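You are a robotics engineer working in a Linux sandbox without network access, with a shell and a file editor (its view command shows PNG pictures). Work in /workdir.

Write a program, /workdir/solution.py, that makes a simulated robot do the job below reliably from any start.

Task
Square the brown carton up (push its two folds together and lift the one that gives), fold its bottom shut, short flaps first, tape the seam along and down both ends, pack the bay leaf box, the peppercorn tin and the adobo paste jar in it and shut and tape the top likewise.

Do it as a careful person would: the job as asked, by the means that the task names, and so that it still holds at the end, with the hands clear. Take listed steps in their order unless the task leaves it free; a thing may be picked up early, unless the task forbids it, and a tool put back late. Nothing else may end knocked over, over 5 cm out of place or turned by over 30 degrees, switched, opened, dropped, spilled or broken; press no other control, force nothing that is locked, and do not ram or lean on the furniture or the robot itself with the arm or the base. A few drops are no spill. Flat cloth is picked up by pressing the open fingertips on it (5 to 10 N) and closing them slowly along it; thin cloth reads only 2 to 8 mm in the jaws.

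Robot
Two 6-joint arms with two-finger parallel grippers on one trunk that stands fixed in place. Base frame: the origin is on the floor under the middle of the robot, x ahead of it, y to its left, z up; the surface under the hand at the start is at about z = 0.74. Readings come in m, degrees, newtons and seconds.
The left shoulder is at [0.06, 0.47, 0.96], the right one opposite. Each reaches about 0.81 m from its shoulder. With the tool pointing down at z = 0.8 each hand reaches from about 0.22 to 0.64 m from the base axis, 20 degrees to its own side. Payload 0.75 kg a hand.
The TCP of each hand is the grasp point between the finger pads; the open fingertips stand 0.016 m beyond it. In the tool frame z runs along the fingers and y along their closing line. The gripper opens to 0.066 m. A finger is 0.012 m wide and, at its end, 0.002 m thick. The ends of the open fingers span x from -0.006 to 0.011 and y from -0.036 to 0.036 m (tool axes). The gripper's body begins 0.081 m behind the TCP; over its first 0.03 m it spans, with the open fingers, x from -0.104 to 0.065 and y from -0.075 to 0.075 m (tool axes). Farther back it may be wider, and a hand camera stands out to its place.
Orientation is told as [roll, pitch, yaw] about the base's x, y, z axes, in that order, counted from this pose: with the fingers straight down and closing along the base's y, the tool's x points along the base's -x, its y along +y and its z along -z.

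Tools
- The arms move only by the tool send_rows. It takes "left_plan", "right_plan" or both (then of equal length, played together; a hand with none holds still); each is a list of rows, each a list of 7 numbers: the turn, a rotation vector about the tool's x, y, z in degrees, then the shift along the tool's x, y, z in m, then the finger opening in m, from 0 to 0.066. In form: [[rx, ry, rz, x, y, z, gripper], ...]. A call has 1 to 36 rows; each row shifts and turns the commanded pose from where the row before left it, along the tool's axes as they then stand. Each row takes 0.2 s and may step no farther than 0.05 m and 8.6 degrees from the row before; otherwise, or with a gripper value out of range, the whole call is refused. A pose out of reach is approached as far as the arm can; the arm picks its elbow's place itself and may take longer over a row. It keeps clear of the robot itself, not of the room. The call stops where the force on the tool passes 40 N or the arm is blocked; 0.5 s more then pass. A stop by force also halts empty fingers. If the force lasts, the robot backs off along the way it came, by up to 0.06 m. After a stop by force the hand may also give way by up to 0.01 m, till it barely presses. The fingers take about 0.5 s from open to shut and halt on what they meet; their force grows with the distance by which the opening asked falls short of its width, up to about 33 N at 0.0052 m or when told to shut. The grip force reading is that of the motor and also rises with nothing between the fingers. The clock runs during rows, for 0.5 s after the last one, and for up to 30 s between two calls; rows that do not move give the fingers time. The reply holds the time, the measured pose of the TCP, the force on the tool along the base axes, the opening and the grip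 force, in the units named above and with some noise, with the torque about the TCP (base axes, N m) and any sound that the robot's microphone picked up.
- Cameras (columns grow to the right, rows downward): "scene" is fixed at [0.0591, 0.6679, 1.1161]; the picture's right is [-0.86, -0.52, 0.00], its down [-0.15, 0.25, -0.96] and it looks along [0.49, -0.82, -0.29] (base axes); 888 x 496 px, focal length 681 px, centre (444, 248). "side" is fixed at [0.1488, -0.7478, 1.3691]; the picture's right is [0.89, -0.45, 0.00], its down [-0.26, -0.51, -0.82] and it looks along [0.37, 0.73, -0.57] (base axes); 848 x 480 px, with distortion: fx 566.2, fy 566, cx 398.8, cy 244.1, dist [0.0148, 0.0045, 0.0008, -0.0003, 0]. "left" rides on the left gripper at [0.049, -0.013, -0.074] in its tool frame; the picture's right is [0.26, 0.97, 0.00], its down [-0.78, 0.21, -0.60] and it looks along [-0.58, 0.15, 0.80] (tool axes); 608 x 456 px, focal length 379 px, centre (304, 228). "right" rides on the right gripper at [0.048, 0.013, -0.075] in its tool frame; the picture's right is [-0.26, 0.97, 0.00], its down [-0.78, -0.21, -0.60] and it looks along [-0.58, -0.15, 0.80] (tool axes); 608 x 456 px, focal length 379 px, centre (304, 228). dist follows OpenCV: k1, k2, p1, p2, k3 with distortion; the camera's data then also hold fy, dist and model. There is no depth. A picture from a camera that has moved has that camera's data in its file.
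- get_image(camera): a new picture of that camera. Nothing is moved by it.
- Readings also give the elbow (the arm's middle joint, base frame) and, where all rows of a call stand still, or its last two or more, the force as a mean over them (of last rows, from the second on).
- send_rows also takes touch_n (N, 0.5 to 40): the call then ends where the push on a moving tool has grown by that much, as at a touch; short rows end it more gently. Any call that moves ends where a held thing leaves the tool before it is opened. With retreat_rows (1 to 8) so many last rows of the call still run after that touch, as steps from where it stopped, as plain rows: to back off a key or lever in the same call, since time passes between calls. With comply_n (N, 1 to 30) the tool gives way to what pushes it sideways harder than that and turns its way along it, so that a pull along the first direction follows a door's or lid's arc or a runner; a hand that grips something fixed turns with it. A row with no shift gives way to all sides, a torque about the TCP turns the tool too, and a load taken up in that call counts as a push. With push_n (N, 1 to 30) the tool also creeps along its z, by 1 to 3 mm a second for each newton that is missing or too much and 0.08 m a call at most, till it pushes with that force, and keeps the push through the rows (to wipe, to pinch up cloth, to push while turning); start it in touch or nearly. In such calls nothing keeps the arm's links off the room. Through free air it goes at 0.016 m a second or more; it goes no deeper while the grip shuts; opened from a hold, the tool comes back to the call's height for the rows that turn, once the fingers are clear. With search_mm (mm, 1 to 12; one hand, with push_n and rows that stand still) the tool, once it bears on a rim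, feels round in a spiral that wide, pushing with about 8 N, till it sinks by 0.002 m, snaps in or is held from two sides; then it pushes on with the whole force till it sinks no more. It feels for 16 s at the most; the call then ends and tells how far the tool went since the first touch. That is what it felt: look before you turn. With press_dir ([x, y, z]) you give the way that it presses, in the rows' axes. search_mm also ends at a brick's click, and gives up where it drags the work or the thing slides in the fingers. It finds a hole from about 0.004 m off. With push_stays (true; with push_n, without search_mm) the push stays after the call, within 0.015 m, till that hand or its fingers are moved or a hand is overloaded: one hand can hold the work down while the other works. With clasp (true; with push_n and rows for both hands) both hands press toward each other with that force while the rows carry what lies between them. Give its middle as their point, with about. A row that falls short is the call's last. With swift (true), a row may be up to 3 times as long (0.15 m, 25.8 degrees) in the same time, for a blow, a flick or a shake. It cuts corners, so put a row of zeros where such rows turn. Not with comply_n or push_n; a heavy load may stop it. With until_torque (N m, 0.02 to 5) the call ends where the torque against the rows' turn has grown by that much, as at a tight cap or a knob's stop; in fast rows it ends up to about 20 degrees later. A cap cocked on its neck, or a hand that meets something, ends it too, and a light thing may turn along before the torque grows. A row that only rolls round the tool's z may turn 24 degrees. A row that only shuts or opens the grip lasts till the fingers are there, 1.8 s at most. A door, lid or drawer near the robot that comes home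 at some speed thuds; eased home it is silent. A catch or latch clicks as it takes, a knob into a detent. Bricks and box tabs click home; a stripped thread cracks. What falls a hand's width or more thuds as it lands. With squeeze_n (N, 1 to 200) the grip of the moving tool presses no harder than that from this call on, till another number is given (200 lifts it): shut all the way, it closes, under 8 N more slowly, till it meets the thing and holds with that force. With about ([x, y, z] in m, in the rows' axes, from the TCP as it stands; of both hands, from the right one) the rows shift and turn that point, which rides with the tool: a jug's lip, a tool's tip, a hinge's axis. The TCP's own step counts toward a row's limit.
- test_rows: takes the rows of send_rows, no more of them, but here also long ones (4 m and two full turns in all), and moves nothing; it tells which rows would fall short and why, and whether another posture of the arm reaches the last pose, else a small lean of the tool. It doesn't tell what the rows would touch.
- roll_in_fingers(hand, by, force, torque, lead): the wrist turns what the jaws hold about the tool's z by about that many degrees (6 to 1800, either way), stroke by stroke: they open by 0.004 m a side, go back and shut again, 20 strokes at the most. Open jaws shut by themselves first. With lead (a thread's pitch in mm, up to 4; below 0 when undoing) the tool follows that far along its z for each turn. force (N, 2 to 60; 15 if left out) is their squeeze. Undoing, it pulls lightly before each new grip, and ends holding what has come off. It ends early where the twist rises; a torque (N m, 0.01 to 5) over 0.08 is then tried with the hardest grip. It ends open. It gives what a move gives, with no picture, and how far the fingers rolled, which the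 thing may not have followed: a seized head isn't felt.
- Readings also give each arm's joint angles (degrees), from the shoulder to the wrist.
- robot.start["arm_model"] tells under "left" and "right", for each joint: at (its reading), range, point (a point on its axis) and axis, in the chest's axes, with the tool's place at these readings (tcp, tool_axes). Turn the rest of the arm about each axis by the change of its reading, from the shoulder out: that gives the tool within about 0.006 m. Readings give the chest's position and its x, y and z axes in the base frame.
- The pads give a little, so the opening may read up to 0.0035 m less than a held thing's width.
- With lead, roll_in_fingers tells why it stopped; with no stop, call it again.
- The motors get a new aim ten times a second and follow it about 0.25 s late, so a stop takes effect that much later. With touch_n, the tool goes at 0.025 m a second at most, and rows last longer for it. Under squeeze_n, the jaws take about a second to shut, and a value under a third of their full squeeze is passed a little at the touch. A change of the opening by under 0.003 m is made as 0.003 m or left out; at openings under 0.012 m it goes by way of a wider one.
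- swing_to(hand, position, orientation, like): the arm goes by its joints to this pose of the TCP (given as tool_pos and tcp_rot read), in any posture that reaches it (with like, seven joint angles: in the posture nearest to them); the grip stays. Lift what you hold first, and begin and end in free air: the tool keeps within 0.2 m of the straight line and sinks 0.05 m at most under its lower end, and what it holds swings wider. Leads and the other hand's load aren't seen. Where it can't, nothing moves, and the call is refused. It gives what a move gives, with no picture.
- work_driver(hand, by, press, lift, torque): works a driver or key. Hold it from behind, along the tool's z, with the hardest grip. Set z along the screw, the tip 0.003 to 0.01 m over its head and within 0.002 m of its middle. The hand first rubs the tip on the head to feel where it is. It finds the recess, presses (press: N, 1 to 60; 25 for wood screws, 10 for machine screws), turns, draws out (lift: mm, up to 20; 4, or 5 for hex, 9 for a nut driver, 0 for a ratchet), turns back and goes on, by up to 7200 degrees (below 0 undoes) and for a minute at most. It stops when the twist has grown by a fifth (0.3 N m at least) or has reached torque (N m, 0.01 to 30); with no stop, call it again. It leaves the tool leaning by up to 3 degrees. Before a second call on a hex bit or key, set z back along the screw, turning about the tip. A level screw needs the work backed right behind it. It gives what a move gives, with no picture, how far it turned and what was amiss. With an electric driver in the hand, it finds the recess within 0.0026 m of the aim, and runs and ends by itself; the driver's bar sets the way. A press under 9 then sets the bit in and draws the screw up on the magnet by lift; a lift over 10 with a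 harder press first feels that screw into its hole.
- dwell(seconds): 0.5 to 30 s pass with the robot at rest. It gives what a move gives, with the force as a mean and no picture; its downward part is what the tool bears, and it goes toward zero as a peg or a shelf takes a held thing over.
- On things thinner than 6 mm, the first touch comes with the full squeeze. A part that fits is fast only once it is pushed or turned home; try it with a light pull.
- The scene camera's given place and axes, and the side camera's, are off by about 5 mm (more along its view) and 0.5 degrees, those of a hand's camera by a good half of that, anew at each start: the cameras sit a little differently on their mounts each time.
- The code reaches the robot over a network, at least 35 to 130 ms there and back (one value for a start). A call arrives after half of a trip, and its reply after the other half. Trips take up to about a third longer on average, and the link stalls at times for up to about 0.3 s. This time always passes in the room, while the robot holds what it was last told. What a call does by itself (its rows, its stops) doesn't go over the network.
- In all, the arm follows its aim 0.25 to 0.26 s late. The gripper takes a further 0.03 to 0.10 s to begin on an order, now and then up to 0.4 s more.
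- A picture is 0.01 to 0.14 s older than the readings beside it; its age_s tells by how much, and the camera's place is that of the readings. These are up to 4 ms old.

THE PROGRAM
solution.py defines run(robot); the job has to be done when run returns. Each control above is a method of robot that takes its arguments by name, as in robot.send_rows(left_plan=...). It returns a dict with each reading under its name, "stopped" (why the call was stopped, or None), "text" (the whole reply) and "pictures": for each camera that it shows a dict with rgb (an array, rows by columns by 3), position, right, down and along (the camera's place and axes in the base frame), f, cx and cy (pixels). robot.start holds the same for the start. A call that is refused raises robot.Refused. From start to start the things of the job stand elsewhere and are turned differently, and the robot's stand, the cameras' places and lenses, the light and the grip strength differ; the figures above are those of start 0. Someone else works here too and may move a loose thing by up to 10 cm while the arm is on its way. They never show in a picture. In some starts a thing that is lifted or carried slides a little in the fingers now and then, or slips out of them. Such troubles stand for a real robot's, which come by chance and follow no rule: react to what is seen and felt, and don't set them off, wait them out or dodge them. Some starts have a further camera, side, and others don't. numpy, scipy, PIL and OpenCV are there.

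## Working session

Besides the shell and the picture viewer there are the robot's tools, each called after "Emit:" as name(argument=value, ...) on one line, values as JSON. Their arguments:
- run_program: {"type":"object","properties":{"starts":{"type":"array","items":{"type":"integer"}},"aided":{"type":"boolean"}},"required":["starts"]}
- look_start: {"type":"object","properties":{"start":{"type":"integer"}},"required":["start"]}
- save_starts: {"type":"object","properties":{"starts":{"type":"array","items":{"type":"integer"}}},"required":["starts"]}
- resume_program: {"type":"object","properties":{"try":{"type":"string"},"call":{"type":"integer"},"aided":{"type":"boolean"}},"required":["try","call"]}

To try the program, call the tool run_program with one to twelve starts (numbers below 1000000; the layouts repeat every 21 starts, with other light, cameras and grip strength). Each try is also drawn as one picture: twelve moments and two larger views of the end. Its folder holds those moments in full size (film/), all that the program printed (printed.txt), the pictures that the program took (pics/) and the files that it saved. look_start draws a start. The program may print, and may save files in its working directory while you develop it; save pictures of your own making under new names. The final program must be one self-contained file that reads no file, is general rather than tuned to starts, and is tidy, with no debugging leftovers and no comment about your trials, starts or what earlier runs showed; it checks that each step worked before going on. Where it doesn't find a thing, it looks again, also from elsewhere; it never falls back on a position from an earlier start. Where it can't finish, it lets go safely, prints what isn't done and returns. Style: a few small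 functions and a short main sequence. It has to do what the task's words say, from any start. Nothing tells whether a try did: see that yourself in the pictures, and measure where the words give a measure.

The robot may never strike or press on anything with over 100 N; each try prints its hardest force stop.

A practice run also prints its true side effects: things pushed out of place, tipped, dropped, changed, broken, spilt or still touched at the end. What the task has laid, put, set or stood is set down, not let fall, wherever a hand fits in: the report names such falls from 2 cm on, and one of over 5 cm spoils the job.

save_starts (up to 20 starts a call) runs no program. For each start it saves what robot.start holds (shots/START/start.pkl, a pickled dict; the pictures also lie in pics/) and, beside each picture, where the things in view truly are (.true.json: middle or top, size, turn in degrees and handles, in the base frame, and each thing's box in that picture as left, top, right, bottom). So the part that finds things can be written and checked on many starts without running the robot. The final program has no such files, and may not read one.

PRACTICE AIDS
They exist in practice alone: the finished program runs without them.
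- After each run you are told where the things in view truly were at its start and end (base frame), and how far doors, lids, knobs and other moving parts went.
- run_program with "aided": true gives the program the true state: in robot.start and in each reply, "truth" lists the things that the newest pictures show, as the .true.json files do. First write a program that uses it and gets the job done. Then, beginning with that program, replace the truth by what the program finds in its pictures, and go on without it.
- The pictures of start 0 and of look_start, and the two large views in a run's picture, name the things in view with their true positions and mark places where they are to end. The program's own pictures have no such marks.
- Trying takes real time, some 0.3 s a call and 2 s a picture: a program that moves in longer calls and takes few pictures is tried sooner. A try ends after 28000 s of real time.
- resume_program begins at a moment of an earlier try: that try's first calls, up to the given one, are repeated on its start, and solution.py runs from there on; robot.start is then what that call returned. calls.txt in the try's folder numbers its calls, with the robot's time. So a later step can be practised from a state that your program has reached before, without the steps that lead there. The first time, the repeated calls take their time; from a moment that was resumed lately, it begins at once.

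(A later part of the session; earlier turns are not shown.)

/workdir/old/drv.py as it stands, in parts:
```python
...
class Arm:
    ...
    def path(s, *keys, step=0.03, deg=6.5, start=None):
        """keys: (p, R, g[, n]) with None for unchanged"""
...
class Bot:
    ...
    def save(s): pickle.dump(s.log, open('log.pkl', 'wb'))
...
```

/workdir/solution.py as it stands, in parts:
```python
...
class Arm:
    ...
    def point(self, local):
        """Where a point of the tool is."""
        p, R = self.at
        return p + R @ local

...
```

Emit:
resume_program(try="109_start564", call=506)

```text
start 564: the program ran to its end; ended at 2123 s after 533 calls; force stops 1, the hardest at 40 N; side effects: none; picture: runs/111_start564/film.png
truly, at the start (base frame, m): brown carton middle [0.445, -0.097, 0.742], turned -80.0 degrees; bay leaf box middle [0.356, 0.173, 0.762], turned 80.0 degrees; brown carton inside top [0.401, -0.105, 0.818], turned -80.0 degrees; peppercorn tin middle [0.433, 0.153, 0.764], turned 76.0 degrees; adobo paste jar middle [0.511, 0.134, 0.764], turned 76.0 degrees; brown carton left bottom flap middle [0.355, -0.078, 0.748], turned to 0.0 degrees (shut 90.0, open 0.0); brown carton front bottom flap middle [0.357, -0.113, 0.742], turned to 0.0 degrees (shut 90.0, open 0.0); pink tray middle [0.433, 0.153, 0.747], turned 76.0 degrees; brown carton left wall middle [0.438, -0.063, 0.748], turned to 2.0 degrees (shut 90.0, open 0.0); brown carton back bottom flap middle [0.384, -0.26, 0.751], turned to 0.0 degrees (shut 90.0, open 0.0); brown carton back wall middle [0.472, -0.245, 0.751], turned to 178.0 degrees (shut 90.0, open 0.0); brown carton left top flap middle [0.522, -0.047, 0.748], turned to 0.0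 degrees (shut 90.0, open 0.0); brown carton front top flap middle [0.532, -0.081, 0.742], turned to 0.0 degrees (shut 90.0, open 0.0); brown carton back top flap middle [0.559, -0.229, 0.751], turned to 0.0 degrees (shut 90.0, open 0.0)
truly, at the end (base frame, m): brown carton middle [0.353, -0.207, 0.792], turned 82.0 degrees; bay leaf box middle [0.496, -0.052, 0.765], turned 154.0 degrees; brown carton inside top [0.429, -0.218, 0.748], turned 82.0 degrees; peppercorn tin middle [0.433, 0.155, 0.764], turned 76.0 degrees; adobo paste jar middle [0.511, 0.136, 0.764], turned 76.0 degrees; brown carton right top flap middle [0.446, -0.108, 0.877], turned to 1.3 degrees (shut 90.0, open 0.0); brown carton back top flap middle [0.505, -0.229, 0.881], turned to 0.6 degrees (shut 90.0, open 0.0); brown carton front top flap middle [0.354, -0.207, 0.881], turned to 0.9 degrees (shut 90.0, open 0.0); brown carton left top flap middle [0.413, -0.328, 0.877], turned to 1.0 degrees (shut 90.0, open 0.0); brown carton right wall middle [0.446, -0.107, 0.792], turned to 89.7 degrees (shut 90.0, open 0.0); brown carton back wall middle [0.505, -0.229, 0.792], turned to 90.3 degrees (shut 90.0, open 0.0); brown carton right bottom flap middle [0.44, -0.145, 0.746], turned to 89.9 degrees (shut 90.0, open 0.0); brown carton left wall middle [0.413, -0.328, 0.792], turned to 89.7 degrees (shut 90.0, open 0.0); brown carton back bottom flap middle [0.468, -0.223, 0.742], turned to 90.2 degrees (shut 90.0, open 0.0); brown carton front bottom flap middle [0.391, -0.212, 0.742], turned to 90.2 degrees (shut 90.0, open 0.0); leaflet middle [0.726, -0.106, 0.873], turned -91.0 degrees
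truly, parts that move: brown carton left bottom flap turns from 90 (shut) to 0 (open) degrees: 0 at the start, 0 to 89.9 on the way, 89.9 at the end; brown carton front bottom flap turns from 90 (shut) to 0 (open) degrees: 0 at the start, 0 to 90.2 on the way, 90.2 at the end; brown carton left wall turns from 90 (shut) to 0 (open) degrees: 2 at the start, 2 to 89.7 on the way, 89.7 at the end; brown carton back bottom flap turns from 90 (shut) to 0 (open) degrees: 0 at the start, 0 to 90.2 on the way, 90.2 at the end; brown carton back wall turns from 90 (shut) to 0 (open) degrees: 178 at the start, 90.3 to 178 on the way, 90.3 at the end; brown carton left top flap turns from 90 (shut) to 0 (open) degrees: 0 at the start, 0 to 1 on the way, 1 at the end; brown carton front top flap turns from 90 (shut) to 0 (open) degrees: 0 at the start, 0 to 0.9 on the way, 0.9 at the end; brown carton back top flap turns from 90 (shut) to 0 (open) degrees: 0 at the start, 0 to 0.6 on the way, 0.6 at the end
Setback: the left hand fell short
regained 7 [ 0.333 -0.027  1.098] [ 0.387 -0.37   1.101] [False, False]
tipping motion done 15 [0.329 0.419 1.08 ] [ 0.329 -0.561  1.078]
found 27 [ 0.32  -0.043  0.74 ] -98.61439399062255
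Setback: stopped in row 12 (right hand): the held thing left the tool; the commanded pose is now the measured one
Setback: the bay leaf box could not be laid flat
Setback: the bay leaf box could not be laid flat
Setback: the bay leaf box could not be laid flat
Setback: the bay leaf box could not be laid flat
Setback: stopped in row 1 (left hand): the force on the tool passed its limit at 40 N (the readings are from after the stop); the commanded pose is now the measured one
Setback: the right arm cannot swing: it found no way there; nothing moved
Setback: the left hand fell short
FAILED Traceback (most recent call last):
  File "solution.py", line 2400, in run
    job.see(); real_insist(job, lambda: job.pack(1)); print('packed', SPY.n, [k.name for k in job.waiting], job.flaws)
               ~~~~~~~~~~~^^^^^^^^^^^^^^^^^^^^^^^^^^
  File "solution.py", line 2275, in insist
    raise Trouble(trouble)
<run_path>.Trouble: the left hand fell short
```

```bash
cd /workdir; cp solution.py old/resume_test.py; cp old/final_v3.py solution.py; d=$(ls -d runs/11[1-9]_start564 | tail -1); echo $d; cut -c1-200 $d/log.txt | tail -70
```

```text
runs/111_start564
      saw bay leaf box [0.485 0.028] -21.7 share 0.99 views 2 h 0.05 px 9392
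      saw bay leaf box [0.479 0.017] -52.0 share 0.10 views 2 h 0.09 px 4381
      miss [-1. -0. -0.]
      saw bay leaf box [0.479 0.013] -24.0 share 0.53 views 2 h 0.04 px 9276
      saw bay leaf box [0.486 0.02 ] -27.3 share 0.52 views 2 h 0.04 px 8812
      saw bay leaf box [0.482 0.014] -26.3 share 0.96 views 2 h 0.05 px 10119
      saw bay leaf box [0.482 0.002] -51.2 share 0.18 views 2 h 0.09 px 5128
      miss [-1. -1. -0.]
TROUBLE the bay leaf box could not be laid flat @ ['withdraw', 'find_lying']
      saw bay leaf box [ 0.472 -0.005] -34.7 share 0.77 views 2 h 0.04 px 9540
      saw bay leaf box [0.476 0.003] -34.7 share 0.52 views 2 h 0.04 px 8354
      saw bay leaf box [ 0.472 -0.002] -34.7 share 0.98 views 2 h 0.05 px 10076
      saw bay leaf box [ 0.468 -0.016] -34.8 share 0.33 views 2 h 0.09 px 5252
      miss [-0.  0.  1.]
      saw bay leaf box [0.488 0.013] -36.0 share 0.56 views 2 h 0.04 px 9084
      saw bay leaf box [0.496 0.023] -36.1 share 0.53 views 2 h 0.04 px 8549
      saw bay leaf box [0.492 0.018] -34.2 share 1.00 views 2 h 0.05 px 9822
      saw bay leaf box [0.491 0.002] -61.8 share 0.12 views 2 h 0.09 px 4607
      miss [ 2. -0.  4.]
      saw bay leaf box [ 0.476 -0.005] -37.3 share 0.68 views 2 h 0.04 px 9656
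      saw bay leaf box [0.483 0.   ] -37.3 share 0.50 views 2 h 0.04 px 8623
      saw bay leaf box [ 0.479 -0.005] -37.4 share 1.00 views 2 h 0.05 px 10458
      saw bay leaf box [ 0.475 -0.019] -37.2 share 0.26 views 2 h 0.09 px 5516
      miss [ 2.  1. -1.]
      saw bay leaf box [0.513 0.023] -14.0 share 0.55 views 2 h 0.04 px 8569
      saw bay leaf box [0.512 0.033] -17.0 share 0.52 views 2 h 0.04 px 8106
      saw bay leaf box [0.511 0.026] -15.8 share 1.00 views 2 h 0.05 px 9659
      saw bay leaf box [0.499 0.019] -45.6 share 0.11 views 2 h 0.09 px 4649
      miss [ 0. -2.  1.]
      saw bay leaf box [0.501 0.   ] -20.4 share 0.56 views 2 h 0.04 px 9479
      saw bay leaf box [0.507 0.007] -20.8 share 0.48 views 2 h 0.04 px 8909
      saw bay leaf box [0.504 0.002] -21.0 share 1.00 views 2 h 0.05 px 10439
      saw bay leaf box [ 0.5  -0.01] -16.3 share 0.21 views 2 h 0.09 px 5536
      miss [-3.  0. -2.]
      saw bay leaf box [ 0.492 -0.019] -25.6 share 0.72 views 2 h 0.04 px 9046
      saw bay leaf box [ 0.499 -0.013] -25.3 share 0.50 views 2 h 0.04 px 7904
      saw bay leaf box [ 0.495 -0.018] -25.7 share 0.99 views 2 h 0.05 px 9831
      saw bay leaf box [ 0.478 -0.025] -25.8 share 0.39 views 2 h 0.09 px 5238
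      miss [-0. -1.  2.]
      saw bay leaf box [ 0.502 -0.003] -30.8 share 0.46 views 2 h 0.04 px 9153
      saw bay leaf box [0.51  0.007] -30.9 share 0.54 views 2 h 0.04 px 8989
      saw bay leaf box [0.507 0.002] -30.0 share 0.98 views 2 h 0.05 px 10268
      saw bay leaf box [ 0.494 -0.003] -55.2 share 0.18 views 2 h 0.09 px 5212
      miss [-1. -1. -2.]
TROUBLE the bay leaf box could not be laid flat @ ['withdraw', 'find_lying']
      saw bay leaf box [0.531 0.018] -12.9 share 0.60 views 2 h 0.04 px 8511
      saw bay leaf box [0.529 0.027] -10.9 share 0.43 views 2 h 0.04 px 8226
      saw bay leaf box [0.528 0.022] -12.1 share 0.60 views 2 h 0.05 px 9140
      saw bay leaf box [0.514 0.019] -38.7 share 0.22 views 2 h 0.09 px 4992
      miss [ 0. -1.  1.]
      saw bay leaf box [ 0.522 -0.008] -19.0 share 0.53 views 2 h 0.04 px 8763
      saw bay leaf box [0.521 0.002] -18.8 share 0.52 views 2 h 0.04 px 8497
      saw bay leaf box [ 0.52  -0.003] -20.0 share 0.98 views 2 h 0.05 px 9863
      saw bay leaf box [ 0.514 -0.018] -18.1 share 0.23 views 2 h 0.09 px 5005
      miss [-3.  1. -3.]
      saw bay leaf box [ 0.509 -0.029] -22.7 share 0.56 views 2 h 0.04 px 9401
      saw bay leaf box [ 0.514 -0.022] -23.2 share 0.47 views 2 h 0.04 px 8683
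      saw bay leaf box [ 0.512 -0.028] -23.1 share 1.00 views 2 h 0.05 px 10424
      saw bay leaf box [ 0.501 -0.034] -46.4 share 0.17 views 2 h 0.09 px 5446
      miss [ 3. -1.  4.]
      saw bay leaf box [ 0.497 -0.053] -27.8 share 0.41 views 2 h 0.04 px 6806
      saw bay leaf box [ 0.501 -0.055] -24.7 share 0.42 views 2 h 0.04 px 6000
      saw bay leaf box [ 0.499 -0.052] -26.5 share 0.84 views 2 h 0.05 px 7868
      saw bay leaf box [ 0.483 -0.057] -26.2 share 0.37 views 2 h 0.09 px 4593
    call 523 stopped in row 1 (left hand): the force on the tool passed its limit at 40 N (the readings are from after the stop); the commanded pose is now the measured one
TROUBLE stopped in row 1 (left hand): the force on the tool passed its limit at 40 N (the readings are from after the stop); the commanded pose is now the measured one @ ['withdraw', 'find_lying', 'to
    REPOSTURE right [-5. -1. -1. -1.  0.  2.]
TROUBLE the right arm cannot swing: it found no way there; nothing moved @ ['withdraw', 'find_lying', 'search', 'view_from', 'send', 'travel', 'anchor']
    call 531 left hand out of reach, approached as far as the arm can: row 1 (row 1: the arm would meet the other arm; short by 0.009 m and 2.0 degrees)
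TROUBLE the left hand fell short @ ['withdraw', 'move', 'move']
```

```bash
cd /workdir; d=runs/111_start564; sed -n 505,516p $d/calls.txt; echo; grep -v "saw \|miss \[" $d/log.txt | cut -c1-260 | head -40; grep -c "miss \[" $d/log.txt; cat tools/dryf.sh; python3 - <<'E'
import glob,json,os
from PIL import Image, ImageDraw
d='/workdir/runs/111_start564'
fs=sorted(glob.glob(d+'/pics/*.png'),key=lambda f:int(os.path.basename(f).split('_')[0]))
sel=fs[6:18]+fs[-6:]
im=Image.new('RGB',(304*6,228*3))
for i,f in enumerate(sel):
    a=Image.open(f).convert('RGB').resize((304,228)); ImageDraw.Draw(a).text((2,2),os.path.basename(f),fill=(0,255,255)); im.paste(a,((i%6)*304,(i//6)*228))
im.save('/tmp/a.png')
E
```

```text
505 894.9 s send_rows
506 896.7 s send_rows
507 897.6 s send_rows
508 898.4 s send_rows
509 900.2 s swing_to
510 901.0 s swing_to
511 906.2 s send_rows
512 906.2 s get_image
513 906.3 s get_image
514 909.9 s send_rows
515 914.0 s send_rows
516 915.4 s send_rows

    call 1 left hand out of reach, approached as far as the arm can: row 2 (row 2: the arm would meet the other arm; short by 0.005 m and 0.0 degrees)
TROUBLE the left hand fell short @ ['withdraw', 'move', 'move']
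    call 2 right hand out of reach, approached as far as the arm can: row 1 (row 1: the arm would meet the other arm; short by 0.01 m and 0.0 degrees)
    route bay leaf box 4.0 Grasp(side='left', azimuth=-98.61439399062255, tilt=20, along=np.float64(0.0), lean=7, veer=0) (array([0.33, 0.02]), Grasp(side='left', azimuth=35, tilt=20, along=np.float64(0.0), lean=0, veer=0))
[43] gripped t=985 l:e-0/0/0 F3/-6/-0 o50 r:e-2/0/-3 F3/-1/-0 o66
[45] lifted t=987 l:e1/1/0 F1/-1/-6 o50 r:e-2/0/-2 F3/-2/1 o66
      kept bay leaf box 63173 0.00
[49] put t=995 l:e1/2/-0 F-3/9/6 o49 r:e-2/-0/-2 F2/-0/-0 o66
[50] let go t=998 l:e0/0/0 F0/-0/-6 o66 r:e-2/-0/-2 F2/-0/1 o66
    route bay leaf box 0.1 Grasp(side='right', azimuth=35.0, tilt=27, along=0.02, lean=0, veer=0) None
[67] gripped t=1025 l:e-3/1/-0 F4/-1/1 o66 r:e0/-2/0 F1/6/0 o49
    call 69 stopped in row 12 (right hand): the held thing left the tool; the commanded pose is now the measured one
TROUBLE stopped in row 12 (right hand): the held thing left the tool; the commanded pose is now the measured one @ ['<lambda>', 'pack', 'pack_one', 'lift_up', 'one', 'move', 'move']
TROUBLE the bay leaf box could not be laid flat @ ['withdraw', 'find_lying']
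TROUBLE the bay leaf box could not be laid flat @ ['withdraw', 'find_lying']
TROUBLE the bay leaf box could not be laid flat @ ['withdraw', 'find_lying']
TROUBLE the bay leaf box could not be laid flat @ ['withdraw', 'find_lying']
    call 523 stopped in row 1 (left hand): the force on the tool passed its limit at 40 N (the readings are from after the stop); the commanded pose is now the measured one
TROUBLE stopped in row 1 (left hand): the force on the tool passed its limit at 40 N (the readings are from after the stop); the commanded pose is now the measured one @ ['withdraw', 'find_lying', 'topple', 'settle', 'move', 'move']
    REPOSTURE right [-5. -1. -1. -1.  0.  2.]
TROUBLE the right arm cannot swing: it found no way there; nothing moved @ ['withdraw', 'find_lying', 'search', 'view_from', 'send', 'travel', 'anchor']
    call 531 left hand out of reach, approached as far as the arm can: row 1 (row 1: the arm would meet the other arm; short by 0.009 m and 2.0 degrees)
TROUBLE the left hand fell short @ ['withdraw', 'move', 'move']
33
#!/bin/sh
# dry run; only the tight moves
cd /workdir; python3 tools/dry.py ${1:-10} v | cut -c1-130 | awk '{ if ($0 ~ / wx /) { split($0,a," "); if (a[5]>0.58 || a[7]<0.15 || a[15]<20 || a[17]>11) print } else print }' | head -${2:-40}
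```

View /tmp/a.png

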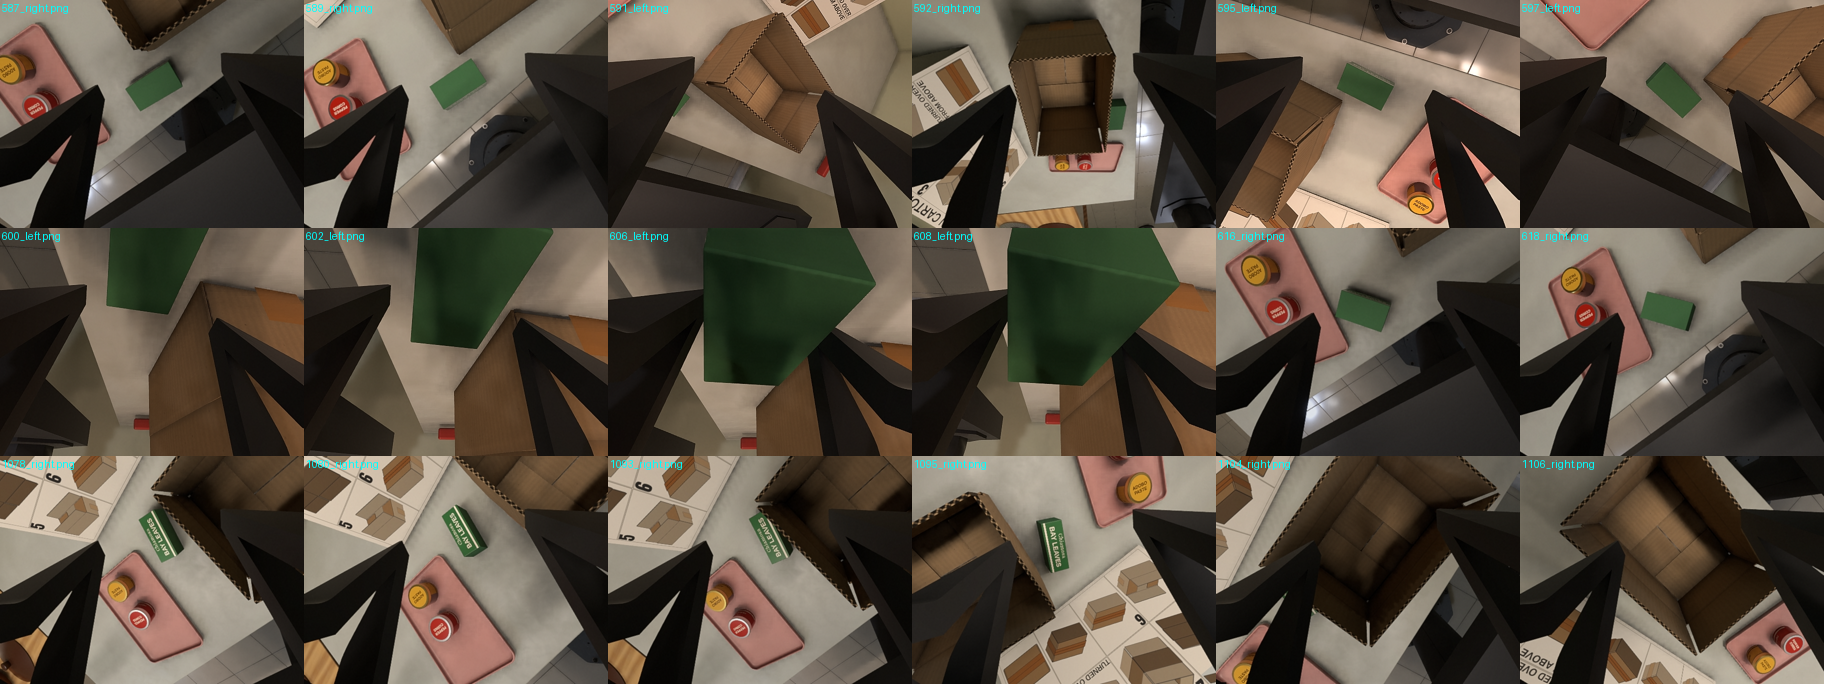

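```bash
cd /workdir; md5sum solution.py runs/109_start548/solution.py runs/109_start572/solution.py; grep -nE "open\(|pickle|truth|say\(|show\(|told\(" solution.py | head; head -c 1500 tools/tapepics.py; python3 - <<'E'
import glob,os
from PIL import Image, ImageDraw
ds=[d for d in sorted(glob.glob('/workdir/runs/109_*')) if not d.endswith('564')]
W,H=300,225; im=Image.new('RGB',(W*6,H*4))
import json
for i,d in enumerate(ds):
    num=lambda f:int(os.path.basename(f).split('_')[0])
    L=sorted(glob.glob(d+'/pics/*_left.png'),key=num)[-1]
    R=min((f for f in glob.glob(d+'/pics/*_right.png') if num(f)>num(L)),key=num)
    for k,f in enumerate((L,R)):
        a=Image.open(f).convert('RGB').crop((130,20,490,290)).resize((W,H),Image.LANCZOS).point(lambda v:255*(v/255)**0.8)
        ImageDraw.Draw(a).text((2,2),d[-3:]+' '+os.path.basename(f),fill=(0,255,255)); im.paste(a,(((i%3)*2+k)*W,(i//3)*H))
im.save('/tmp/a.png')
E
```

```text
ce032bea3cf627c2f143a9d4f325cfde  solution.py
ce032bea3cf627c2f143a9d4f325cfde  runs/109_start548/solution.py
ce032bea3cf627c2f143a9d4f325cfde  runs/109_start572/solution.py
1057:def spring_open(rig, flat):
1082:        first, setting = 16, spring_open(rig, flat)
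# tapepics.py RUN : (folder, above picture, aside picture, gaps) of each tape check
import sys, glob, re, os, pickle
def checks(run):
    out = []
    for d in sorted(glob.glob(f'/workdir/runs/{run}_*')):
        log = pickle.load(open(d + '/log.pkl', 'rb')); ims = [e for e in log if e['name'] == 'get_image']
        files = sorted(glob.glob(d + '/pics/*.png'), key=lambda f: int(os.path.basename(f).split('_')[0])); files = files[len(files) - len(ims):]
        for l in open(d + '/log.txt'):
            m = re.match(r'\[(\d+)\] laid', l)
            if m: off = int(m[1])
            if 'tape gaps' in l:
                k = [i for i, e in enumerate(ims) if e['call'] > off and e['kw']['camera'] == 'right'][:2]
                out.append((d, [files[i] for i in k], [ims[i] for i in k], [round(float(x), 3) for x in l.split()[-2:]]))
    return out
if __name__ == '__main__':
    C = checks(sys.argv[1]); pickle.dump(C, open('/tmp/checks.pkl', 'wb')); print(len(C))
```

View /tmp/a.png

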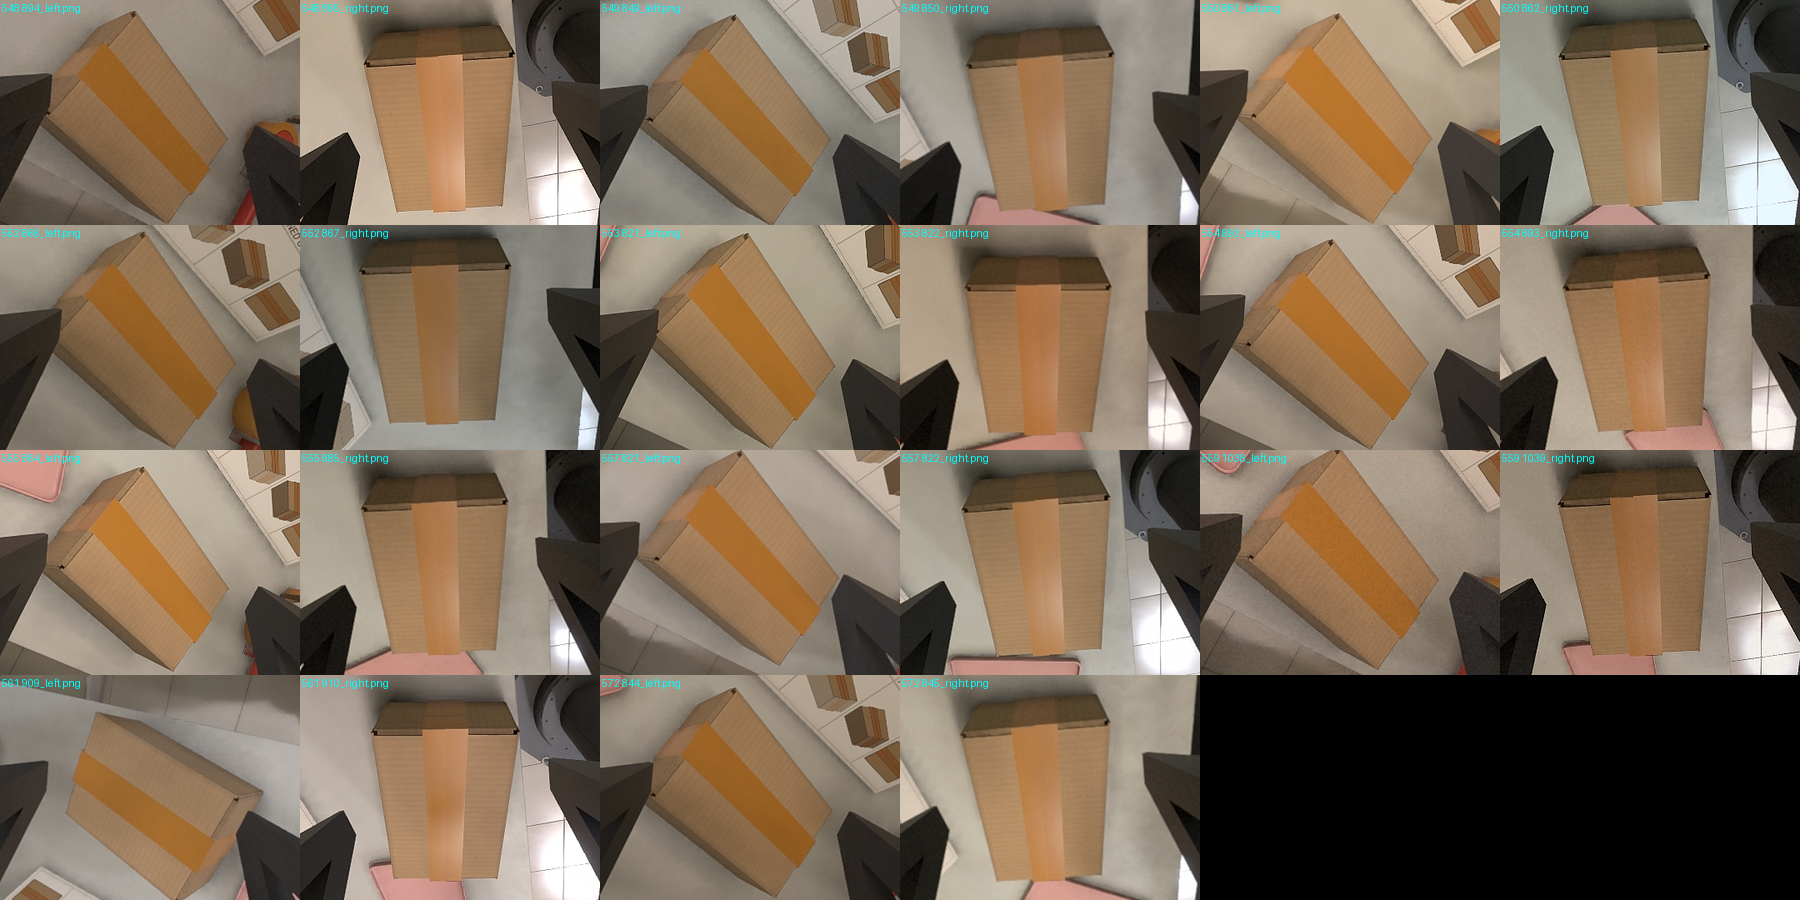

